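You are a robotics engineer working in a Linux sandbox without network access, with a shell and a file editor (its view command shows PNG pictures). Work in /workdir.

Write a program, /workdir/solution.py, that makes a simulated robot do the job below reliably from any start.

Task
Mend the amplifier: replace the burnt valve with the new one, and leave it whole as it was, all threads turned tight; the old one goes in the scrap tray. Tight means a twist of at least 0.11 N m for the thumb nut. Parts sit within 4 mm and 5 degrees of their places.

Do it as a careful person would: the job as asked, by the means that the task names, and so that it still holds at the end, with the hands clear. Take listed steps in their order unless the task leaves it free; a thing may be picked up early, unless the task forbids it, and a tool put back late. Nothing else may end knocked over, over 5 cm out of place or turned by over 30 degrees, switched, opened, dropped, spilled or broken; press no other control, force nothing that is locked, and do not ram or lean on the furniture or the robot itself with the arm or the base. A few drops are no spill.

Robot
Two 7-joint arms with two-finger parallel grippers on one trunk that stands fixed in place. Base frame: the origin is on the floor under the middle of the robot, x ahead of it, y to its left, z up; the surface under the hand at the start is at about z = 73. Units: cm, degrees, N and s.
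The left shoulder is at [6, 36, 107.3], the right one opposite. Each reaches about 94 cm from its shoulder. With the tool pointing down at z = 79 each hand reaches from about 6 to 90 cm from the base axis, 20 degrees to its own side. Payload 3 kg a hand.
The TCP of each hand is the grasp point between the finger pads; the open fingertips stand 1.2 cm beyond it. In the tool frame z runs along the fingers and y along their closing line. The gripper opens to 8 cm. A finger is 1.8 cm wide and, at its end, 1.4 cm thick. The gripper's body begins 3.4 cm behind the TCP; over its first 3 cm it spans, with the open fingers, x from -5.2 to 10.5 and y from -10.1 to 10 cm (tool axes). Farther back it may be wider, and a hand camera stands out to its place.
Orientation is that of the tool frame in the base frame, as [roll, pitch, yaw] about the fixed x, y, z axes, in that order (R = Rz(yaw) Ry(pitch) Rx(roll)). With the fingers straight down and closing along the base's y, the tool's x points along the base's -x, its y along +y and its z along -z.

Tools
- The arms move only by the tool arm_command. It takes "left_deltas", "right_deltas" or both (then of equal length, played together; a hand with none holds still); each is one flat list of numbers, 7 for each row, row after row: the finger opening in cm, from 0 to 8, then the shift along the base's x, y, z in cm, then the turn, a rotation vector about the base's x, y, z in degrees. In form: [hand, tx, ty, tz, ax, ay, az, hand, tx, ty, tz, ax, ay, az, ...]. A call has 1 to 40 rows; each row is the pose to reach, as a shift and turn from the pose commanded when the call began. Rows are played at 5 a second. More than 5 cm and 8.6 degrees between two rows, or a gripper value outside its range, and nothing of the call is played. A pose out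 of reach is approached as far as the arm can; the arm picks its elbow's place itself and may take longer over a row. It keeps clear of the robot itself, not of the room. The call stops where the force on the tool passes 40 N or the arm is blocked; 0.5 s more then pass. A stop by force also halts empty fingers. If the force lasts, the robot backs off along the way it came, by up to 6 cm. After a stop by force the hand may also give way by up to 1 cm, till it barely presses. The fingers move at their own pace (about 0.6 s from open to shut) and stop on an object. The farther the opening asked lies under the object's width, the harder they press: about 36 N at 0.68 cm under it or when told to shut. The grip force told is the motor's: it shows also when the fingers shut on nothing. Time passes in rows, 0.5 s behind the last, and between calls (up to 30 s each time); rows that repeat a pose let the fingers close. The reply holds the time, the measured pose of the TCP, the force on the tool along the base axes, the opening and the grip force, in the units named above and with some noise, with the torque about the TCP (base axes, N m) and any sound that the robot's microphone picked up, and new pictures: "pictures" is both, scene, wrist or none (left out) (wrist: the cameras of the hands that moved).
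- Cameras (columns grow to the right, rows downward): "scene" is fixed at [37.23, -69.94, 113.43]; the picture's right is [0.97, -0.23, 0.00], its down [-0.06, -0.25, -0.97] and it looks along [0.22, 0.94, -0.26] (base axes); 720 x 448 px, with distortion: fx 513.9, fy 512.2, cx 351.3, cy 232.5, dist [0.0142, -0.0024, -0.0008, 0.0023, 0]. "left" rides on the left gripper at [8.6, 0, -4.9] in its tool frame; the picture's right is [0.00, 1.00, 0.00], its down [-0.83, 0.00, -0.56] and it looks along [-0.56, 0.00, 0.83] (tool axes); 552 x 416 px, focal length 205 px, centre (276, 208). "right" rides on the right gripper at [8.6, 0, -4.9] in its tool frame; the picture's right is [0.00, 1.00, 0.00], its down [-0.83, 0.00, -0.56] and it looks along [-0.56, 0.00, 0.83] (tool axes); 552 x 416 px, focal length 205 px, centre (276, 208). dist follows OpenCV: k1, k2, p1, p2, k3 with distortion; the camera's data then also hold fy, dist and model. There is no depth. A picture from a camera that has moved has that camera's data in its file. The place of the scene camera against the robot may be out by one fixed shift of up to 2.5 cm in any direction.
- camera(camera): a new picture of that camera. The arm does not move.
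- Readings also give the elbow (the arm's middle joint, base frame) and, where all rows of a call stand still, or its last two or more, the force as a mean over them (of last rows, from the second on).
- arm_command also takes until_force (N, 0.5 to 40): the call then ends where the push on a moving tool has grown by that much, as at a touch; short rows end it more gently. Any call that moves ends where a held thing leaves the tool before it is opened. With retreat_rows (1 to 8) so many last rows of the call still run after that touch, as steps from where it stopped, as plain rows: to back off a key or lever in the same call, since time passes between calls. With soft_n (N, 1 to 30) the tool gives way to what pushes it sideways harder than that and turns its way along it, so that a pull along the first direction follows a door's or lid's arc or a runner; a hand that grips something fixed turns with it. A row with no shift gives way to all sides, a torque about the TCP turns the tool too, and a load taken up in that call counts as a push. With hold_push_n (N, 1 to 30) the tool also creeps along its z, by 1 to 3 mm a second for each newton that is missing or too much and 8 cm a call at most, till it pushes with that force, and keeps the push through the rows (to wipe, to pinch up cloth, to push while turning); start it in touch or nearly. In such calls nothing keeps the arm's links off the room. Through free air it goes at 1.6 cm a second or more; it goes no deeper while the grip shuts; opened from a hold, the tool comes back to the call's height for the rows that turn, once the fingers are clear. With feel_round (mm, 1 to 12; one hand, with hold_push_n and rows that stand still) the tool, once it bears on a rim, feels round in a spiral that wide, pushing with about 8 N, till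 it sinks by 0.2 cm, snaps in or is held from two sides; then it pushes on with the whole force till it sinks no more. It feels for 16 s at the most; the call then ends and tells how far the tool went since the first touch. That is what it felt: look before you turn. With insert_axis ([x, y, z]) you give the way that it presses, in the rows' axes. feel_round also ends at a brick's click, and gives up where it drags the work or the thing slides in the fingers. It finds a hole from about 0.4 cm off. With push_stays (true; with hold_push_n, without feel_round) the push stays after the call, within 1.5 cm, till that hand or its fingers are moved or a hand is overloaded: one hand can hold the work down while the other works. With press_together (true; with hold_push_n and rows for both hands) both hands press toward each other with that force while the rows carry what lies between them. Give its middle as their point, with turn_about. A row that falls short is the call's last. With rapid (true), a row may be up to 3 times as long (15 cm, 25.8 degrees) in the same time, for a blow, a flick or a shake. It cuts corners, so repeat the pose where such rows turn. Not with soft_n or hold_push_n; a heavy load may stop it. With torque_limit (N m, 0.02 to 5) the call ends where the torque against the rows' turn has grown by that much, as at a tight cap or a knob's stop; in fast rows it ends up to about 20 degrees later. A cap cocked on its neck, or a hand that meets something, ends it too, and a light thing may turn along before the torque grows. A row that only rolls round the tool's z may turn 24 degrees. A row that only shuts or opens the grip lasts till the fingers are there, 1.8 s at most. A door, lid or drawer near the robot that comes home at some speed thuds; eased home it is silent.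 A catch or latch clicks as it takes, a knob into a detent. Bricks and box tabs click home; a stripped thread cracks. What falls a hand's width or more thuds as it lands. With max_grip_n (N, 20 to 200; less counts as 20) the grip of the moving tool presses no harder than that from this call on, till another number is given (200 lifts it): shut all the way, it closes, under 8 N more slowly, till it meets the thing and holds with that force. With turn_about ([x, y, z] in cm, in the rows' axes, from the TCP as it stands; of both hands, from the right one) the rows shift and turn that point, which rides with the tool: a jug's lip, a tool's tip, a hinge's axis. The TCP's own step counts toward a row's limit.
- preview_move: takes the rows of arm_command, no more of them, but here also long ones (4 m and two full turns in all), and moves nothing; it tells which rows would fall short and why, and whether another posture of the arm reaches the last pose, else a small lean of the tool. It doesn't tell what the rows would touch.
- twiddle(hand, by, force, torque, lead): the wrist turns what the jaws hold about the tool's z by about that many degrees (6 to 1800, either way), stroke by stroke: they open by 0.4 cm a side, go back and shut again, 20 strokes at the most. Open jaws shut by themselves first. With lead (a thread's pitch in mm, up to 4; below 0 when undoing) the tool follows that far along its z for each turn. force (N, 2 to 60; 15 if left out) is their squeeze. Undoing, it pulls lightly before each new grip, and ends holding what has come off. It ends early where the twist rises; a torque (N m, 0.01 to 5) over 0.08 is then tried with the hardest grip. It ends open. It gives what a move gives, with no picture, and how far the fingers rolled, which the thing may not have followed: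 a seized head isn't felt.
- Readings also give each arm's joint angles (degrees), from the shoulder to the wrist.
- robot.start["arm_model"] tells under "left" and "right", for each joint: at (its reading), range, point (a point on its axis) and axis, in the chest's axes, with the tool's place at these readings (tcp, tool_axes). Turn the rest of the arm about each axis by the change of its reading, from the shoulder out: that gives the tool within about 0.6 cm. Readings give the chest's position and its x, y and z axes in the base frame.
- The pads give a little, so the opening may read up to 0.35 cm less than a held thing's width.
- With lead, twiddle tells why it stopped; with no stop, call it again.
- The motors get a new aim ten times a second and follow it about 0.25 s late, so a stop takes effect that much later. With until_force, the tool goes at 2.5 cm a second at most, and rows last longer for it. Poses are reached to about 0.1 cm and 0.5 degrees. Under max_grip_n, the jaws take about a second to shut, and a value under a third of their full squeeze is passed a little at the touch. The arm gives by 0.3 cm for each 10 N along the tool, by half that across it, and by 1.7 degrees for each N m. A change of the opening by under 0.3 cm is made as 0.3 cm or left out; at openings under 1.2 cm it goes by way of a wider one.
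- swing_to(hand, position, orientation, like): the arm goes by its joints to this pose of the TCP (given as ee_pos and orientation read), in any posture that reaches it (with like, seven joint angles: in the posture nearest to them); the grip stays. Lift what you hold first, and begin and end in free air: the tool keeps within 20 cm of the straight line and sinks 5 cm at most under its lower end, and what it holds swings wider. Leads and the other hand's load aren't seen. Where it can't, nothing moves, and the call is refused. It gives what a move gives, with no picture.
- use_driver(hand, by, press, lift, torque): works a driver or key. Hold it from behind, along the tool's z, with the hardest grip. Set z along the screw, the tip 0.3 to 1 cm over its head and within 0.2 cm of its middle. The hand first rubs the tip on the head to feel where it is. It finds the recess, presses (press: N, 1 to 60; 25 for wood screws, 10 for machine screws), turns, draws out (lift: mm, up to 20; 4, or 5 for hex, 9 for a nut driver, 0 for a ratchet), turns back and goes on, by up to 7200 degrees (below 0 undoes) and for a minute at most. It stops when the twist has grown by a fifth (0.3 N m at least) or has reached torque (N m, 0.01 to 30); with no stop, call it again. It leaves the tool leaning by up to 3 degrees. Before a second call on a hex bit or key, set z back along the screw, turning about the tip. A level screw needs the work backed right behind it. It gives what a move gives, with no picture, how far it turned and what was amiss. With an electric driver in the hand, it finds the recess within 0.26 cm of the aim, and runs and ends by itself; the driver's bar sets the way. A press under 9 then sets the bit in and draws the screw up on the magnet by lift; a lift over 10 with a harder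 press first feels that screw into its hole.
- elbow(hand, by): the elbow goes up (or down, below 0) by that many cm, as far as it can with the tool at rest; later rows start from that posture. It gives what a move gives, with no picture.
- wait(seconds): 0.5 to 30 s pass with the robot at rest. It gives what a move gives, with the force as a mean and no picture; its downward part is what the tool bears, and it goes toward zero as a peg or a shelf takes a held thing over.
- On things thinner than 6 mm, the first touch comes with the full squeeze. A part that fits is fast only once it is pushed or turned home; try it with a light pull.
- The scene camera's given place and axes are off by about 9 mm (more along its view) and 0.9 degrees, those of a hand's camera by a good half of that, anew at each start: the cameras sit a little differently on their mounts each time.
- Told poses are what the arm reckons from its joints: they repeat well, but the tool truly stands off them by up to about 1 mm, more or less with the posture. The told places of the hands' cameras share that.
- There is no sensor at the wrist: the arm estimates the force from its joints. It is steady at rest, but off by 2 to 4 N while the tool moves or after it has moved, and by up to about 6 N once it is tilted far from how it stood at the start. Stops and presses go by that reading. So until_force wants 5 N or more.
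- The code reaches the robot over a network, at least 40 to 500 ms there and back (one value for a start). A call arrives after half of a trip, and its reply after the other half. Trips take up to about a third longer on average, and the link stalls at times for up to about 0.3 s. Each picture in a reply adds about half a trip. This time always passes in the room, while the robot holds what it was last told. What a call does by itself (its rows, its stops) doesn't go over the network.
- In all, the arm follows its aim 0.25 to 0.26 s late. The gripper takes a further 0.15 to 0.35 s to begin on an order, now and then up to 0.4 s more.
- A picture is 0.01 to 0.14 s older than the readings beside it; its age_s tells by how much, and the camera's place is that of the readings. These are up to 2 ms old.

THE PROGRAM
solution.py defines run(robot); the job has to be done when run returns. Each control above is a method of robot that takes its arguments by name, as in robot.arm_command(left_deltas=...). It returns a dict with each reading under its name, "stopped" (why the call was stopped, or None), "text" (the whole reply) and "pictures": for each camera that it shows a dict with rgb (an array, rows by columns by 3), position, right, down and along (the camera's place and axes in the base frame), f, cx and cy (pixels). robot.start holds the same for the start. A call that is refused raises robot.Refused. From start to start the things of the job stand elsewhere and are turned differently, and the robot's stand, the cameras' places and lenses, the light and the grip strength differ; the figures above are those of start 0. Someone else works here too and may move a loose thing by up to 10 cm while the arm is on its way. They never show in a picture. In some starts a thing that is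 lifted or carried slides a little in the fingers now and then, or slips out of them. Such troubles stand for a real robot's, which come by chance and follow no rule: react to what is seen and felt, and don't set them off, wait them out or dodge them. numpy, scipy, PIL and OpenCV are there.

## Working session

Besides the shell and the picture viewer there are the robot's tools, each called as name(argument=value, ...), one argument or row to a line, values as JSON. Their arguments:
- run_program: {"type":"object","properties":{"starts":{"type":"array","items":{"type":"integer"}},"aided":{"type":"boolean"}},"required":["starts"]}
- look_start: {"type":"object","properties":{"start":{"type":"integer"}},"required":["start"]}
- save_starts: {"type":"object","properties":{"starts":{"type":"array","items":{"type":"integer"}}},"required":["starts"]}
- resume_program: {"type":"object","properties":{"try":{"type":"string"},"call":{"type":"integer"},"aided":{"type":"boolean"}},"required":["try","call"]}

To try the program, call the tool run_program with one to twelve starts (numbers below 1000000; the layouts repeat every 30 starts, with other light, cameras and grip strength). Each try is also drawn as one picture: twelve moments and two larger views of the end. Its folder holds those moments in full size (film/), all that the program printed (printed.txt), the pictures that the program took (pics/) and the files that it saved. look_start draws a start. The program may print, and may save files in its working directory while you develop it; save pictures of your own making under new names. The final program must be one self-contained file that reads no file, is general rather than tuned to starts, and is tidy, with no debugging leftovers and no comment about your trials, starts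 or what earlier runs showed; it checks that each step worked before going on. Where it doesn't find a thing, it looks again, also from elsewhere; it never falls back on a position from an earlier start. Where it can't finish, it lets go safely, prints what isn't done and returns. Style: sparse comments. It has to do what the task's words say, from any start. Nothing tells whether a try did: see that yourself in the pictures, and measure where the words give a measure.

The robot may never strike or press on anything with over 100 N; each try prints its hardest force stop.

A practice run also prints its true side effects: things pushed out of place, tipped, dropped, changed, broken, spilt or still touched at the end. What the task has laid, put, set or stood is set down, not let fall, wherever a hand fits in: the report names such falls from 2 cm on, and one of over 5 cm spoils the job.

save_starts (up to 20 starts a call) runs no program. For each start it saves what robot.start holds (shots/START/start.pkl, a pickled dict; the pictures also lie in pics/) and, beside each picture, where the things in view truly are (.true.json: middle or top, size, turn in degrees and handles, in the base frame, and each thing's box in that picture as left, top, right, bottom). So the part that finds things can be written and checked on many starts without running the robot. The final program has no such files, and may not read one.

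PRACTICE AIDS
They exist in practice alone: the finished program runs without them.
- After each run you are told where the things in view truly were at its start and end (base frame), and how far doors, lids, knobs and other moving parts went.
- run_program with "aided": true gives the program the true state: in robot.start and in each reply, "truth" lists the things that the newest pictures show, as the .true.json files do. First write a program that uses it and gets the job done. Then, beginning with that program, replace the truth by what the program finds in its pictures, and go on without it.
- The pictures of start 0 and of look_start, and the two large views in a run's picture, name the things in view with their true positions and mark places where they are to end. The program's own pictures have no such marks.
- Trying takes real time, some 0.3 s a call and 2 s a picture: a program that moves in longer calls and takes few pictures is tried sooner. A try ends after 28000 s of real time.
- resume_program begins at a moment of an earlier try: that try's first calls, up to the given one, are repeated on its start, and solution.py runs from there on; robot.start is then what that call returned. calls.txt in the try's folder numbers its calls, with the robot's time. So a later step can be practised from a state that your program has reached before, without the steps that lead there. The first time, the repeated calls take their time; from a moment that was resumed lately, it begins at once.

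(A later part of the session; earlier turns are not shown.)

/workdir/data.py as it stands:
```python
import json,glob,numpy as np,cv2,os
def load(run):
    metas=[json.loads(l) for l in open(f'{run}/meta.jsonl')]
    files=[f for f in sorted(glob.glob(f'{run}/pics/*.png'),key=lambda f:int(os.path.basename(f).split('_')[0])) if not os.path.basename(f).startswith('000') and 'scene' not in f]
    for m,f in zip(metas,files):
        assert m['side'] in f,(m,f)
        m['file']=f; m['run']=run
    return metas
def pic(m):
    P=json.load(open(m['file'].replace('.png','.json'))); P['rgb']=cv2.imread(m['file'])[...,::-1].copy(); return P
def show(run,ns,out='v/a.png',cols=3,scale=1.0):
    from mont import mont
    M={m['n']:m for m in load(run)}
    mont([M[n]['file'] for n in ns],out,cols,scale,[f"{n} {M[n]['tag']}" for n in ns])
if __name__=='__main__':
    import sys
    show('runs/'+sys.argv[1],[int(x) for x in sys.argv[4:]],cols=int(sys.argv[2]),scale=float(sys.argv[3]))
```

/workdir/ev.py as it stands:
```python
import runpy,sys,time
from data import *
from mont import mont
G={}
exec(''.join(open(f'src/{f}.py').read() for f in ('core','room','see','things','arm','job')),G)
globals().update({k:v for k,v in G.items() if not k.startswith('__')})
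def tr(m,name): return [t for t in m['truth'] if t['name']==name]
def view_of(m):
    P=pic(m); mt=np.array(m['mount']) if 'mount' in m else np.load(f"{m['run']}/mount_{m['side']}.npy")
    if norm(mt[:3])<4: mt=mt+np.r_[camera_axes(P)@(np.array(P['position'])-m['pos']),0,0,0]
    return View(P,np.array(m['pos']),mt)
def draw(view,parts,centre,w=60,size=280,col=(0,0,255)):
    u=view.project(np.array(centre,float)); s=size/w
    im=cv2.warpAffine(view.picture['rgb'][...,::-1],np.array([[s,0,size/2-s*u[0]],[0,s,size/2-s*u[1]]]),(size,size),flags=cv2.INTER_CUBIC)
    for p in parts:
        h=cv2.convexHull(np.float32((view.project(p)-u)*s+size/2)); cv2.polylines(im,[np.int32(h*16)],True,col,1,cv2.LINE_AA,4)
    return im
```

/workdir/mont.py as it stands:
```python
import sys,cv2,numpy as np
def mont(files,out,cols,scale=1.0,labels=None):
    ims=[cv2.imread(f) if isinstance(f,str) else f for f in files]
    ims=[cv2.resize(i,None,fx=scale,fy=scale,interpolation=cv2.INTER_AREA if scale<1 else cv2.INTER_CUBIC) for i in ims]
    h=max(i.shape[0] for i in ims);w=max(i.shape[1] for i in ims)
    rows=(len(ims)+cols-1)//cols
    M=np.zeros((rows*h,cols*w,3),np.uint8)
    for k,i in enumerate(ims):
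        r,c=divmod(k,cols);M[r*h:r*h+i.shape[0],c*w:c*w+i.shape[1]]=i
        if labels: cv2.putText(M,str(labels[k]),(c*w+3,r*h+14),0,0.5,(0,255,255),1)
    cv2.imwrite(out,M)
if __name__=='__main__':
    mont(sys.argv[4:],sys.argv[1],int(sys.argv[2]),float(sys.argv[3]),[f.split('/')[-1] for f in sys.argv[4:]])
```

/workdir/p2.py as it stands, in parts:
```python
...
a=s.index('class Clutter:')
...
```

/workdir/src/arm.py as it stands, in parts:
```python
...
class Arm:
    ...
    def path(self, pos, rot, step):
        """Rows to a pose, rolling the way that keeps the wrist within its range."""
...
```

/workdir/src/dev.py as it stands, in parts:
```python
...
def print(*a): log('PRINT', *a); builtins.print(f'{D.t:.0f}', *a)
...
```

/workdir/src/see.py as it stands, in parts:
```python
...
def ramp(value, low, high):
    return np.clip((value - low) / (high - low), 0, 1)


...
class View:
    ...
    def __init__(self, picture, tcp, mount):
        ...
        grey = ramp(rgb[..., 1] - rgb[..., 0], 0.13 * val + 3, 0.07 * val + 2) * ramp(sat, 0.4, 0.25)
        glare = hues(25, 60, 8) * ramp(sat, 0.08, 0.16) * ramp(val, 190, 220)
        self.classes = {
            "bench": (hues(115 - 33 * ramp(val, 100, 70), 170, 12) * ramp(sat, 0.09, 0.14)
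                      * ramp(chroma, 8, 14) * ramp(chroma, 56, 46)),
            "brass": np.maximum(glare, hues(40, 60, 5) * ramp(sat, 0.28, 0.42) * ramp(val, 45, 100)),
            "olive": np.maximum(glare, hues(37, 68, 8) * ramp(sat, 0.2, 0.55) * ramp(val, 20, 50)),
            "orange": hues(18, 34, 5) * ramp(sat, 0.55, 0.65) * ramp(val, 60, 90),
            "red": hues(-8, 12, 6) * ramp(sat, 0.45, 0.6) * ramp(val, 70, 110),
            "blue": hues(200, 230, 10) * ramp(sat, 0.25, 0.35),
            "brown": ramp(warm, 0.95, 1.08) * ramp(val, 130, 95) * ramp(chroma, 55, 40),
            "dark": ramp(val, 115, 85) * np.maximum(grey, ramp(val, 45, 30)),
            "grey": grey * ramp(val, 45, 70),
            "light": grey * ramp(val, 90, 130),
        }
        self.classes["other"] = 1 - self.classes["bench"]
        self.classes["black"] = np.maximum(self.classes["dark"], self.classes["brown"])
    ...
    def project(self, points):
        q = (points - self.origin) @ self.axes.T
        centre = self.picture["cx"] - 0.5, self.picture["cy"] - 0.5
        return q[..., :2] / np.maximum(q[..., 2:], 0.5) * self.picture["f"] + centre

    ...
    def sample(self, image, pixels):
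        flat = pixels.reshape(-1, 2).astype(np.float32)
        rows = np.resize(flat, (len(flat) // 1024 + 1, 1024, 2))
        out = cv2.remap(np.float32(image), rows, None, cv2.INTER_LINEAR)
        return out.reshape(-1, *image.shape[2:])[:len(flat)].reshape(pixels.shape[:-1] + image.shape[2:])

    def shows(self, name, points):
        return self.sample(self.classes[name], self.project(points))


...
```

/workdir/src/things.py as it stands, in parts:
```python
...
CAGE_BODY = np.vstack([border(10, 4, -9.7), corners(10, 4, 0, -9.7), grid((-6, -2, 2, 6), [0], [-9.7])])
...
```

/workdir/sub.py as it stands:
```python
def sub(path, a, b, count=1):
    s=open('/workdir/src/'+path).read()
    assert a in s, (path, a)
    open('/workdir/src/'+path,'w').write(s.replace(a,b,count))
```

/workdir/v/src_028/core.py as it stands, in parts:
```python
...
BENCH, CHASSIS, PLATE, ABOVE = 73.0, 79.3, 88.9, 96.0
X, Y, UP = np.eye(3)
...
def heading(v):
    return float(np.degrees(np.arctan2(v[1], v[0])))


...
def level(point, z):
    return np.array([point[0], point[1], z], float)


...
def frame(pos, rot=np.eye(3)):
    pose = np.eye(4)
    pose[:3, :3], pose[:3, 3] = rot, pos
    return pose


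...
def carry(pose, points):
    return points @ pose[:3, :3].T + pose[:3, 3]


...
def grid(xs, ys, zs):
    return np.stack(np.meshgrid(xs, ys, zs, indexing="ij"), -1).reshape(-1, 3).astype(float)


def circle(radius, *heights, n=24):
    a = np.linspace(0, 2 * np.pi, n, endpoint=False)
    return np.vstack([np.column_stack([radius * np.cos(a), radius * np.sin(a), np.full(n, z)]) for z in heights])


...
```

View /workdir/v/b.png

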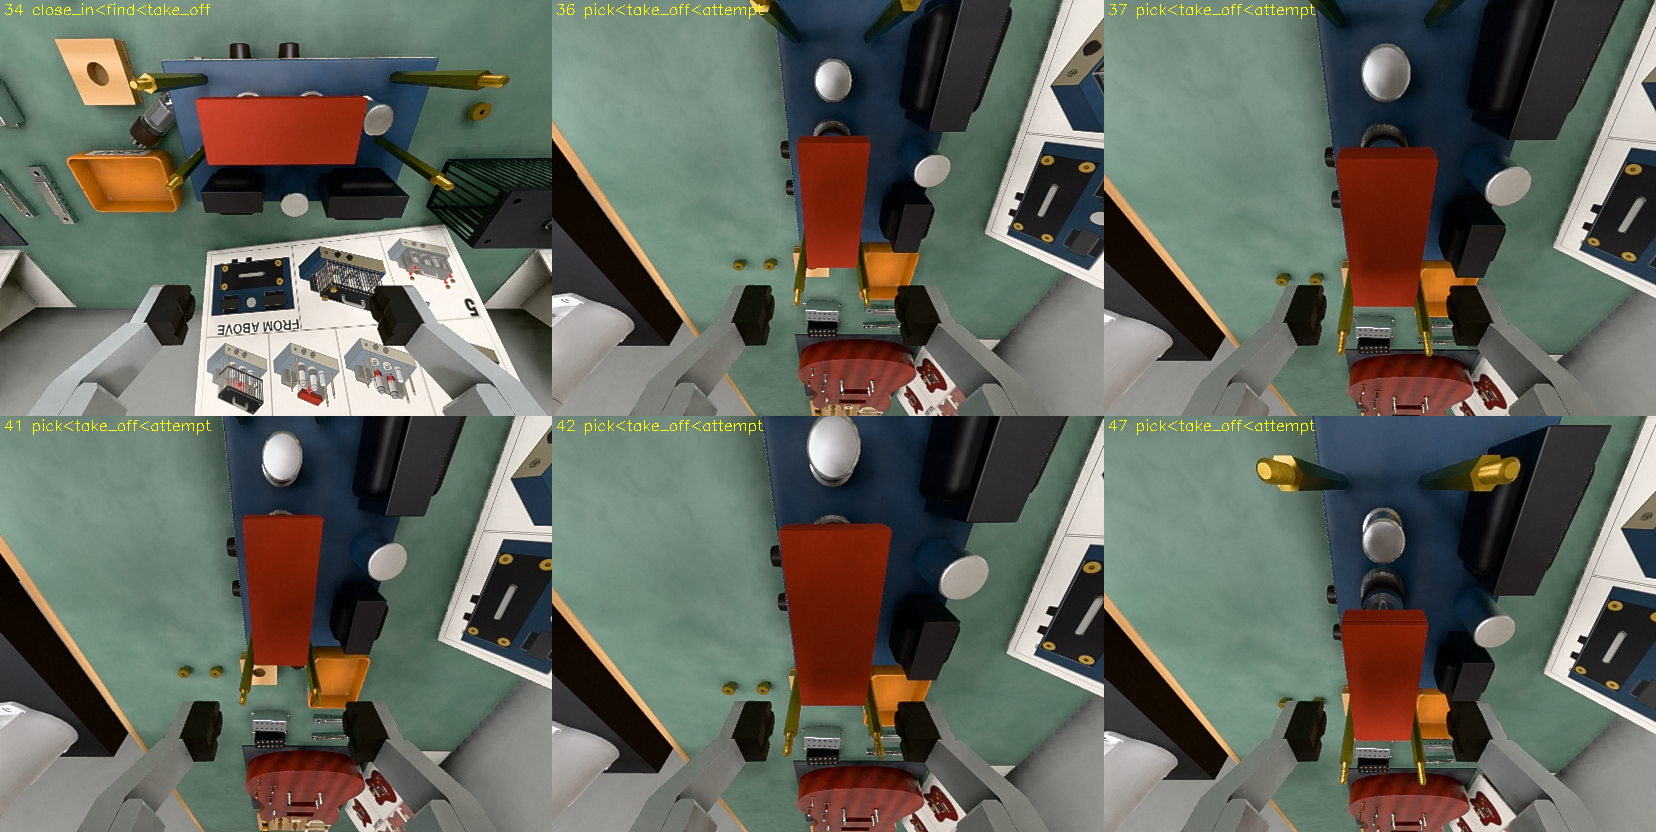

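View /workdir/v/a.png

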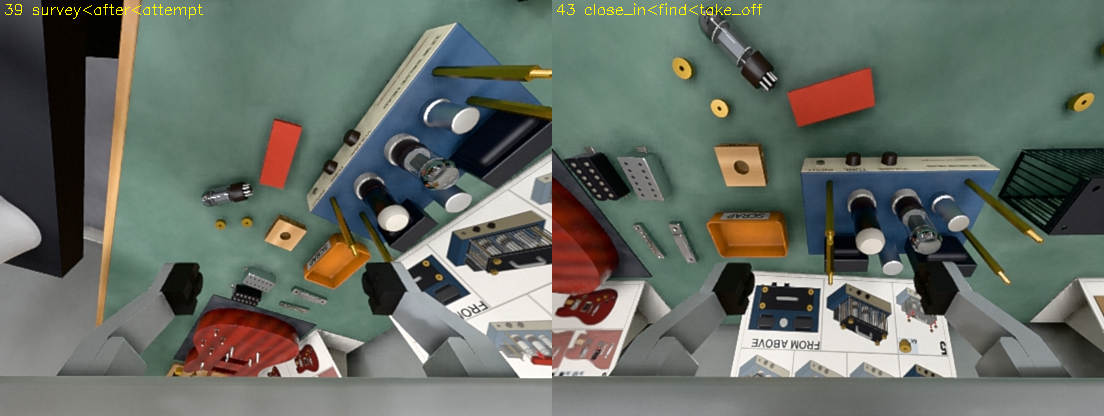

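```bash
cd /workdir && cat > t35.py <<'E'
from ev import *
M={m['n']:m for m in load('runs/030_start25')}
for n in (34,36,37,41,42,47):
    v=view_of(M[n]); pts=np.array([58.6,2.3,88])+grid([0],np.linspace(-4.6,4.6,6),[0])
    print(n,np.round(v.shows('red',pts),2),np.round(v.sample(v.rgb,v.project(pts))[[0,2,5]]).tolist())
E
python3 t35.py; for s in 0 23 24 27; do echo == $s; tail -5 runs/030_start$s/log.txt | cut -c1-220; ls runs/030_start$s/pics | grep png | tail -4 | tr '\n' ' '; done
python3 - <<'E'
import sys; sys.path.insert(0,'/workdir')
from data import *
from mont import mont
fs=[];lb=[]
for s in (0,23,24,27):
    M=load(f'/workdir/runs/030_start{s}')
    for m in M[-4:]: fs.append(m['file']); lb.append(f"{s}:{m['n']}")
mont(fs,'/workdir/v/a.png',4,0.8,lb)
E
```

```text
34 [1. 1. 1. 1. 1. 1.] [[216.0, 72.0, 48.0], [191.0, 59.0, 34.0], [163.0, 45.0, 16.0]]
36 [1.   1.   0.9  0.76 0.65 0.89] [[149.0, 45.0, 23.0], [115.0, 30.0, 8.0], [119.0, 32.0, 9.0]]
37 [1.   0.96 0.24 0.32 0.48 0.74] [[142.0, 42.0, 20.0], [84.0, 20.0, 1.0], [106.0, 27.0, 5.0]]
41 [1.   0.82 0.54 0.68 0.83 0.96] [[127.0, 35.0, 12.0], [102.0, 26.0, 3.0], [130.0, 36.0, 11.0]]
42 [0.96 0.39 0.39 0.41 0.56 0.78] [[120.0, 33.0, 11.0], [90.0, 22.0, 3.0], [117.0, 31.0, 6.0]]
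47 [1.   1.   0.99 0.6  0.53 0.81] [[168.0, 53.0, 29.0], [121.0, 33.0, 11.0], [111.0, 28.0, 5.0]]
== 0
   456 c184    ['heard: thud']
   456 c184   DROPPED valve cage [58.0, 26.0, 103.2] local [-0.6, 17.0, 103.2]
   456 c184 PRINT Setback: the valve cage slipped out of the fingers
   465 c189   LANDED {'name': 'valve cage', 'centre': [68.5, 56.9, 77.0], 'yaw': 84.0, 'tilt': 90, 'foot_top_z': [73.0, 81.0]} [9.9, 47.9, 77.0]
   476 c195 END cpu 3
229_left.png 231_left.png 233_left.png 235_left.png == 23
   496 c202    ['heard: thud']
   496 c202   DROPPED valve cage [62.8, 23.2, 103.2] local [-0.8, 24.2, 103.2]
   496 c202 PRINT Setback: the valve cage slipped out of the fingers
   505 c207   LANDED {'name': 'valve cage', 'centre': [75.9, 18.7, 77.0], 'yaw': -6.0, 'tilt': 90, 'foot_top_z': [73.0, 81.0]} [12.2, 19.8, 77.0]
   515 c213 END cpu 3
248_left.png 250_left.png 252_left.png 255_left.png == 24
   461 c192   ARMED valve cage 30.6
   467 c195   DROPPED valve cage [57.8, 28.1, 103.2] local [-0.8, 24.1, 103.2]
   467 c195 PRINT Setback: the valve cage slipped out of the fingers
   476 c200   LANDED None None
   486 c206 END cpu 4
241_left.png 243_left.png 245_left.png 247_left.png == 27
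   470 c188    ['heard: thud']
   470 c188   DROPPED valve cage [58.3, 6.3, 103.2] local [-0.3, 7.3, 103.2]
   470 c188 PRINT Setback: the valve cage slipped out of the fingers
   479 c193   LANDED {'name': 'valve cage', 'centre': [59.0, 1.0, 86.1], 'yaw': -89.0, 'tilt': 6, 'foot_top_z': [78.8, 93.5]} [0.4, 2.0, 86.1]
   488 c199 END cpu 3
233_left.png 235_left.png 237_left.png 240_left.png 
```

View /workdir/v/a.png

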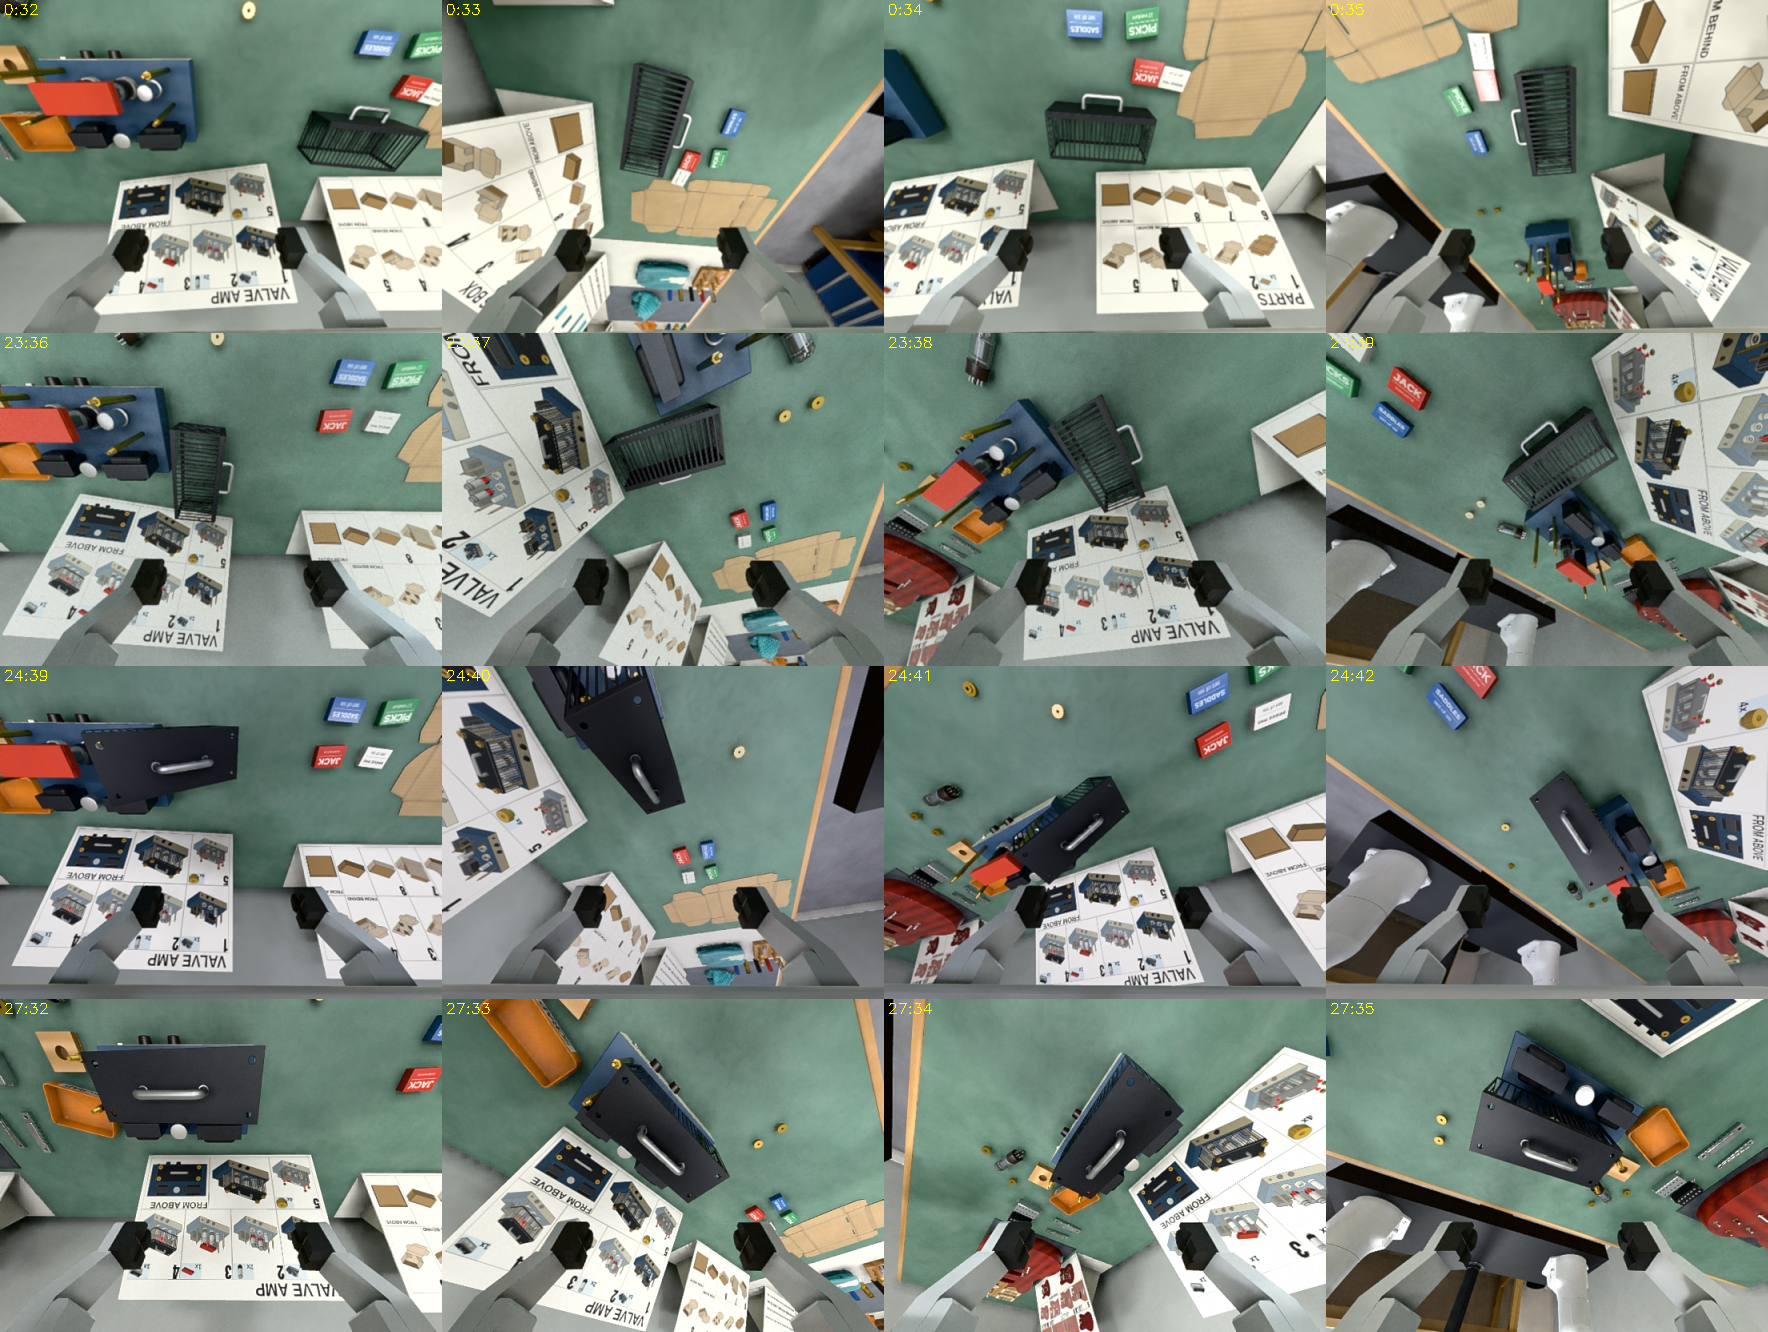

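```bash
cd /workdir && cp -r src v/src_030 && python3 - <<'E'
from sub import sub
sub('see.py','ramp(sat, 0.45, 0.6) * ramp(val, 70, 110)','ramp(sat, 0.45, 0.6) * ramp(val, 50, 80)')
E
cat > t36.py <<'E'
from ev import *
def box_edges(half, centre):
    rows=[]
    for a,b,c in ((0,1,2),(1,2,0),(2,0,1)):
        for s,t in product((1,-1),(1,-1)):
            n,m=s*np.eye(3)[b],t*np.eye(3)[c]
            rows+=[(centre+half*(n+m+k*np.eye(3)[a]),n,m) for k in np.linspace(-0.85,0.85,int(half[a]/2)+1)]
    return np.array(rows).transpose(1,0,2)
MID=np.array([0,0,-4.85])
EDGE,N1,N2=box_edges(np.array([10,4,4.85]),MID)
HANDLE=np.vstack([grid(np.linspace(-2.4,2.4,5),[0],[2.5]),grid((-3.3,3.3),[0],(0.7,1.6))])
INNER=np.vstack([EDGE-0.3*(N1+N2),grid((-7,-2,2,7),(-2,2),[0])])
OUTER=EDGE+0.4*(N1+N2)
def cage_likeness(view,pos,rot):
    def shows(name,points): return view.shows(name,pos[:,None]+points@rot.transpose(0,2,1))
    eye=np.einsum('nji,nj->ni',rot,view.origin-pos)
    rim=(eye@N1.T>(EDGE*N1).sum(1))!=(eye@N2.T>(EDGE*N2).sum(1))
    return 0.75*shows('dark',INNER).mean(1)-0.5*(shows('dark',OUTER)*rim).sum(1)/(rim.sum(1)+1e-9)+0.25*shows('light',HANDLE).mean(1)
def locate(views,centre,radius,rng,n=60000):
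    rot=Rotation.random(n,rng)
    R=rot.as_matrix()
    low=(CAGE_BODY@R[:,2].T).min(0)
    mid=level(centre,0)+rng.uniform(-radius,radius,(n,3))*[1,1,0]
    pos=mid-R@MID; pos[:,2]=BENCH-low+np.maximum(rng.uniform(-17,17,n),0)
    for size in 2.0*0.8**np.arange(16):
        R=rot.as_matrix()
        s=np.mean([cage_likeness(v,pos,R) for v in views],0)-np.maximum(BENCH-0.3-pos[:,2]-(CAGE_BODY@R[:,2].T).min(0),0)
        best=np.argsort(-s)[:150]
        out=frame(pos[best[0]],R[best[0]]),s[best[0]]
        k=np.repeat(best,30); keep=(np.arange(len(k))%30>0)[:,None]*rng.uniform(0,1,(len(k),1))
        pos=pos[k]+size*keep*rng.normal(size=(len(k),3))
        rot=Rotation.from_rotvec(0.12*size*keep*rng.normal(size=(len(k),3)))*rot[k]
    return out
if __name__=='__main__':
    ims=[]
    for s in (0,23,24,27):
        M=load(f'runs/030_start{s}')[-4:]; V=[view_of(m) for m in M]
        T=[t for m in M for t in tr(m,'valve cage')]; print(s,T[:1])
        for vs in ([V[0]],[V[1]],[V[2]],[V[3]],V):
            t0=time.time(); P,a=locate(vs,vs[0].tcp-(3 if vs[0] is not V[0] else 5)*X,24 if len(vs)==1 else 14,np.random.default_rng(1))
            print('  ',len(vs),np.round(carry(P,np.array([0,0,-3.35])),2),'bar',np.round(carry(P,2.5*UP),2),round(heading(P[:,0]),1),round(np.degrees(np.arccos(P[2,2])),1),round(a,2),round(time.time()-t0,1))
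        for v in V:
            im=v.picture['rgb'][...,::-1].copy()
            for p in v.project(carry(P,np.vstack([EDGE,HANDLE]))): cv2.circle(im,tuple(np.int32(p*16)),20,(0,0,255),-1,cv2.LINE_AA,4)
            ims.append(cv2.resize(im,None,fx=0.8,fy=0.8))
    cv2.imwrite('v/a.png',np.vstack([np.hstack(ims[k:k+4]) for k in range(0,16,4)]))
E
python3 t36.py
```

```text
0 [{'name': 'valve cage', 'centre': [68.5, 56.9, 77.0], 'size': [20.0, 8.0, 12.7], 'yaw': 84.0, 'tilt': 90, 'foot_top_z': [73.0, 81.0]}]
   1 [84.83 45.6  91.85] bar [82.15 50.57 93.36] -144.7 75.0 0.79 0.8
   1 [41.27 59.63 93.68] bar [40.54 55.26 89.87] 153.2 130.7 0.67 0.7
   1 [79.27 44.09 94.12] bar [82.99 47.21 97.38] 147.0 56.1 0.68 0.7
   1 [47.09 46.99 95.35] bar [42.98 51.11 94.76] -133.1 95.8 0.76 0.8
   4 [74.59 45.45 99.51] bar [ 77.64  50.14 101.21] 163.8 73.1 0.37 2.4
23 [{'name': 'valve cage', 'centre': [75.9, 18.7, 77.0], 'size': [20.0, 8.0, 12.7], 'yaw': -6.0, 'tilt': 90, 'foot_top_z': [73.0, 81.0]}]
   1 [84.42  7.87 89.95] bar [87.95 12.51 89.45] 139.2 94.9 0.69 0.9
   1 [95.28 32.96 92.45] bar [97.86 33.32 97.68] -135.5 26.4 0.84 0.8
   1 [84.11 -5.21 94.75] bar [87.54 -1.66 91.61] 121.7 122.4 0.71 0.7
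   1 [52.98 10.26 93.87] bar [53.18  5.82 97.66] 18.8 49.6 0.79 0.7
   4 [75.94 18.63 77.01] bar [76.52 24.45 77.17] 174.2 88.4 0.84 2.5
24 []
   1 [60.48 19.25 79.63] bar [61.98 18.23 74.07] -85.3 161.9 0.9 0.8
   1 [58.78 16.64 85.4 ] bar [58.58 10.82 85.93] 103.0 84.7 0.76 0.7
   1 [60.27 19.66 81.82] bar [64.73 19.4  78.04] -78.7 130.3 0.82 0.7
   1 [41.75 29.18 95.56] bar [40.34 34.79 94.64] 21.6 99.0 0.81 0.8
   4 [58.82 20.24 84.25] bar [58.84 23.57 89.06] -87.8 34.7 0.8 2.4
27 [{'name': 'valve cage', 'centre': [59.0, 1.0, 86.1], 'size': [20.0, 8.0, 12.7], 'yaw': -89.0, 'tilt': 6, 'foot_top_z': [78.8, 93.5]}]
   1 [60.4   0.61 83.07] bar [61.72 -1.78 77.89] -87.1 152.2 0.88 0.8
   1 [61.45 -0.43 85.68] bar [61.4   5.29 86.93] -158.3 77.7 0.92 0.7
   1 [61.42 -0.35 83.54] bar [63.69 -4.08 79.65] 81.7 131.7 0.82 0.8
   1 [60.98 -0.82 86.37] bar [65.78 -0.61 83.02] 26.4 124.9 0.83 0.7
   4 [59.    0.92 86.3 ] bar [59.12  0.23 92.11] -88.9 6.9 0.78 2.5
```

```bash
cd /workdir && cat > t37.py <<'E'
from t36 import *
import t36
def thin(v):
    val=v.rgb.max(2); th=cv2.morphologyEx(val,cv2.MORPH_TOPHAT,np.ones((17,17),np.uint8))
    v.classes['thin']=v.classes['grey']*ramp(th,15,50)
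def cage_likeness(view,pos,rot):
    def shows(name,points): return view.shows(name,pos[:,None]+points@rot.transpose(0,2,1))
    eye=np.einsum('nji,nj->ni',rot,view.origin-pos)
    rim=(eye@N1.T>(EDGE*N1).sum(1))!=(eye@N2.T>(EDGE*N2).sum(1))
    return 0.7*shows('dark',INNER).mean(1)-0.5*(shows('dark',OUTER)*rim).sum(1)/(rim.sum(1)+1e-9)+0.3*shows('thin',HANDLE).mean(1)
def locate(views,centre,radius,rng,n=30000):
    rot=Rotation.from_euler('xyz',np.column_stack([rng.choice((0,0,90,90,180),n)+rng.normal(0,15,n),rng.normal(0,25,n),rng.uniform(0,360,n)]),degrees=True)
    R=rot.as_matrix()
    low=(CAGE_BODY@R[:,2].T).min(0)
    mid=level(centre,0)+rng.uniform(-radius,radius,(n,3))*[1,1,0]
    pos=mid-R@MID; pos[:,2]=BENCH-low+np.maximum(rng.uniform(-17,17,n),0)
    for size in 3.0*0.8**np.arange(18):
        R=rot.as_matrix()
        s=np.mean([cage_likeness(v,pos,R) for v in views],0)-np.maximum(BENCH-0.3-pos[:,2]-(CAGE_BODY@R[:,2].T).min(0),0)
        best=np.argsort(-s)[:150]
        out=frame(pos[best[0]],R[best[0]]),s[best[0]]
        k=np.repeat(best,30); keep=(np.arange(len(k))%30>0)[:,None]*rng.uniform(0,1,(len(k),1))
        pos=pos[k]+size*keep*rng.normal(size=(len(k),3))
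        rot=Rotation.from_rotvec(0.12*size*keep*rng.normal(size=(len(k),3)))*rot[k]
    return out
if __name__=='__main__':
    ims=[]
    for s in (0,23,24,27):
        M=load(f'runs/030_start{s}')[-4:]; V=[view_of(m) for m in M]; [thin(v) for v in V]
        T=[t for m in M for t in tr(m,'valve cage')]; print(s,T[:1])
        for seed,vs in enumerate((V[:2],V[1:3],V[2:],V[1:],V[1:],V[1:],V[1:])):
            t0=time.time(); P,a=locate(vs,V[1].tcp+[6,-8,0],24,np.random.default_rng(seed))
            print('  ',len(vs),np.round(carry(P,np.array([0,0,-3.35])),2),'bar',np.round(carry(P,2.5*UP),2),round(heading(P[:,0]),1),round(np.degrees(np.arccos(P[2,2])),1),round(a,2),round(time.time()-t0,1))
        for v in V:
            im=v.picture['rgb'][...,::-1].copy()
            for p in v.project(carry(P,np.vstack([EDGE,HANDLE]))): cv2.circle(im,tuple(np.int32(p*16)),20,(0,0,255),-1,cv2.LINE_AA,4)
            ims.append(cv2.resize(im,None,fx=0.8,fy=0.8))
    cv2.imwrite('v/a.png',np.vstack([np.hstack(ims[k:k+4]) for k in range(0,16,4)]))
E
python3 t37.py
```

```text
0 [{'name': 'valve cage', 'centre': [68.5, 56.9, 77.0], 'size': [20.0, 8.0, 12.7], 'yaw': 84.0, 'tilt': 90, 'foot_top_z': [73.0, 81.0]}]
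   2 [68.46 56.94 77.01] bar [62.64 57.55 77.14] -96.0 88.7 0.81 1.2
   2 [68.45 56.92 77.04] bar [62.63 57.57 77.13] -96.3 89.1 0.81 1.1
   2 [98.51 32.65 85.15] bar [94.73 28.79 87.39] 126.1 67.5 0.65 1.1
   3 [68.03 57.04 78.85] bar [62.53 57.53 76.91] -95.9 109.3 0.6 1.6
   3 [98.51 32.65 85.16] bar [94.73 28.78 87.4 ] 126.2 67.6 0.44 1.7
   3 [68.41 56.9  77.08] bar [62.6  57.56 77.22] -96.4 88.6 0.84 1.6
   3 [67.62 57.15 79.78] bar [62.64 57.52 76.73] -96.4 121.5 0.58 1.6
23 [{'name': 'valve cage', 'centre': [75.9, 18.7, 77.0], 'size': [20.0, 8.0, 12.7], 'yaw': -6.0, 'tilt': 90, 'foot_top_z': [73.0, 81.0]}]
   2 [75.91 18.62 76.99] bar [76.49 24.44 77.13] 174.3 88.7 0.86 1.1
   2 [86.15  3.49 80.58] bar [86.64  6.19 75.41] 87.3 152.1 0.51 1.2
   2 [8.760e+01 6.000e-02 8.051e+01] bar [86.14 -0.52 74.87] 68.6 164.4 0.52 1.1
   3 [87.92  0.56 80.33] bar [85.97 -0.15 74.86] -113.6 159.2 0.49 1.6
   3 [86.39  4.9  81.57] bar [86.65  4.84 75.73] -102.2 177.4 0.48 1.7
   3 [87.49  0.84 80.27] bar [86.13 -0.26 74.69] 65.8 162.6 0.48 1.7
   3 [92.01  3.46 77.69] bar [86.74  6.01 77.75] -115.8 89.5 0.48 1.7
24 []
   2 [58.89 20.28 84.13] bar [58.72 23.75 88.84] -89.0 36.4 0.88 1.1
   2 [58.89 20.17 84.14] bar [59.07 23.59 88.88] -88.4 35.8 0.83 1.2
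   2 [58.64 20.31 84.31] bar [58.83 23.71 89.06] -87.7 35.6 0.85 1.1
   3 [58.76 20.34 84.28] bar [58.78 23.74 89.05] -88.2 35.5 0.83 1.6
   3 [58.77 20.33 84.29] bar [58.79 23.73 89.05] -88.2 35.5 0.83 1.6
   3 [58.75 20.35 84.3 ] bar [58.75 23.76 89.05] -88.3 35.7 0.83 1.6
   3 [58.76 20.33 84.28] bar [58.77 23.74 89.04] 91.7 35.6 0.83 1.6
27 [{'name': 'valve cage', 'centre': [59.0, 1.0, 86.1], 'size': [20.0, 8.0, 12.7], 'yaw': -89.0, 'tilt': 6, 'foot_top_z': [78.8, 93.5]}]
   2 [59.15  0.99 86.13] bar [59.36  0.63 91.97] -89.2 4.1 0.9 1.2
   2 [60.1   0.67 86.91] bar [58.49  0.13 92.51] 90.6 16.9 0.87 1.1
   2 [59.65  0.89 86.6 ] bar [58.91  0.58 92.39] -87.9 7.8 0.76 1.2
   3 [59.08  0.88 86.34] bar [59.07  0.12 92.14] 90.4 7.5 0.79 1.6
   3 [59.06  0.89 86.36] bar [59.04  0.11 92.16] -89.6 7.7 0.79 1.7
   3 [59.06  0.89 86.35] bar [59.05  0.12 92.15] -89.6 7.6 0.79 1.6
   3 [59.08  0.88 86.35] bar [59.07  0.12 92.15] -89.6 7.5 0.79 1.6
```

```bash
cd /workdir && cat > t38.py <<'E'
from t37 import *
def locate(views,centre,radius,rng,n=40000):
    aloft=rng.random(n)<0.5
    rot=Rotation.from_euler('xyz',np.column_stack([rng.choice((0,90),n)+aloft*rng.normal(0,25,n),aloft*rng.normal(0,30,n),rng.uniform(0,360,n)]),degrees=True)
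    R=rot.as_matrix()
    low=(CAGE_BODY@R[:,2].T).min(0)
    mid=level(centre,0)+rng.uniform(-radius,radius,(n,3))*[1,1,0]
    pos=mid-R@MID; pos[:,2]=BENCH-low+aloft*np.maximum(rng.uniform(-5,17,n),0)
    brood=1
    for size in 2.5*0.8**np.arange(18):
        R=rot.as_matrix()
        s=np.mean([cage_likeness(v,pos,R) for v in views],0)-np.maximum(BENCH-0.3-pos[:,2]-(CAGE_BODY@R[:,2].T).min(0),0)
        best=s.reshape(-1,brood).argmax(1)+np.arange(0,len(s),brood)
        best=best[np.argsort(-s[best])[:int(100*size)+5]]
        out=frame(pos[best[0]],R[best[0]]),s[best[0]]
        brood=6000//len(best)
        k=np.repeat(best,brood); keep=(np.arange(len(k))%brood>0)[:,None]*rng.uniform(0,1,(len(k),1))
        pos=pos[k]+size*keep*rng.normal(size=(len(k),3))
        rot=Rotation.from_rotvec(0.12*size*keep*rng.normal(size=(len(k),3)))*rot[k]
    return out
if __name__=='__main__':
    for s in (0,23,24,27):
        M=load(f'runs/030_start{s}')[-4:]; V=[view_of(m) for m in M]; [thin(v) for v in V]
        T=[t for m in M for t in tr(m,'valve cage')]; print(s,T[:1])
        for seed,vs in enumerate((V[:2],V[1:3],V[2:],V[1:],V[1:],V[1:],V[1:])):
            t0=time.time(); P,a=locate(vs,V[1].tcp+[6,-8,0],24,np.random.default_rng(seed))
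            print('  ',len(vs),np.round(carry(P,np.array([0,0,-3.35])),2),'bar',np.round(carry(P,2.5*UP),2),round(heading(P[:,0]),1),round(np.degrees(np.arccos(P[2,2])),1),round(a,2),round(time.time()-t0,1))
E
python3 t38.py
```

```text
0 [{'name': 'valve cage', 'centre': [68.5, 56.9, 77.0], 'size': [20.0, 8.0, 12.7], 'yaw': 84.0, 'tilt': 90, 'foot_top_z': [73.0, 81.0]}]
   2 [68.46 56.94 77.  ] bar [62.64 57.55 77.12] -96.0 88.8 0.81 1.6
   2 [68.46 56.93 77.02] bar [62.64 57.57 77.11] -96.3 89.1 0.81 1.4
   2 [97.16 34.18 85.07] bar [93.51 30.48 87.76] -52.9 62.6 0.63 1.5
   3 [68.41 56.9  77.1 ] bar [62.6  57.56 77.24] -96.5 88.6 0.84 2.0
   3 [68.41 56.88 77.1 ] bar [62.59 57.54 77.24] -96.4 88.7 0.84 2.2
   3 [68.41 56.89 77.09] bar [62.6  57.54 77.23] -96.4 88.6 0.84 2.1
   3 [68.41 56.89 77.1 ] bar [62.6  57.55 77.23] -96.5 88.7 0.84 2.1
23 [{'name': 'valve cage', 'centre': [75.9, 18.7, 77.0], 'size': [20.0, 8.0, 12.7], 'yaw': -6.0, 'tilt': 90, 'foot_top_z': [73.0, 81.0]}]
   2 [75.91 18.61 76.99] bar [76.49 24.43 77.12] 174.2 88.7 0.86 1.5
   2 [75.89 18.63 77.04] bar [76.47 24.45 77.1 ] 174.3 89.4 0.8 1.4
   2 [75.91 18.56 76.9 ] bar [76.51 24.38 77.07] 174.1 88.3 0.81 1.5
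   3 [75.88 18.62 76.99] bar [76.47 24.44 77.13] 174.3 88.6 0.81 2.1
   3 [75.88 18.62 77.  ] bar [76.46 24.44 77.12] 174.3 88.8 0.82 2.1
   3 [75.88 18.62 76.99] bar [76.47 24.44 77.13] 174.2 88.7 0.82 2.1
   3 [75.88 18.63 76.98] bar [76.47 24.44 77.11] 174.3 88.7 0.82 2.1
24 []
   2 [58.87 20.29 84.21] bar [58.69 23.75 88.92] -88.9 36.4 0.87 1.5
   2 [59.2  20.07 83.65] bar [59.29 23.17 88.61] -85.8 32.0 0.81 1.5
   2 [58.63 20.31 84.32] bar [58.82 23.71 89.07] -87.7 35.6 0.85 1.5
   3 [58.77 20.32 84.29] bar [58.78 23.72 89.05] -88.2 35.4 0.83 2.1
   3 [58.77 20.33 84.29] bar [58.78 23.73 89.05] -88.2 35.5 0.83 2.2
   3 [58.77 20.33 84.29] bar [58.79 23.72 89.06] 91.8 35.4 0.83 2.2
   3 [58.77 20.33 84.28] bar [58.79 23.72 89.05] 91.8 35.4 0.83 2.2
27 [{'name': 'valve cage', 'centre': [59.0, 1.0, 86.1], 'size': [20.0, 8.0, 12.7], 'yaw': -89.0, 'tilt': 6, 'foot_top_z': [78.8, 93.5]}]
   2 [59.15  0.99 86.18] bar [59.35  0.62 92.01] 90.8 4.1 0.9 1.5
   2 [59.96  0.67 86.7 ] bar [58.65  0.17 92.38] 90.6 13.8 0.86 1.5
   2 [59.07  1.01 86.51] bar [59.11  0.15 92.3 ] 90.3 8.4 0.76 1.5
   3 [59.06  0.89 86.36] bar [5.913e+01 6.000e-02 9.215e+01] -89.2 8.2 0.79 2.1
   3 [59.06  0.86 86.36] bar [59.13  0.14 92.17] 90.9 7.2 0.79 2.1
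   3 [59.07  0.89 86.34] bar [59.08  0.12 92.14] -89.6 7.5 0.79 2.1
   3 [59.02  1.2  86.24] bar [59.01  0.61 92.06] 90.7 5.8 0.76 2.1
```

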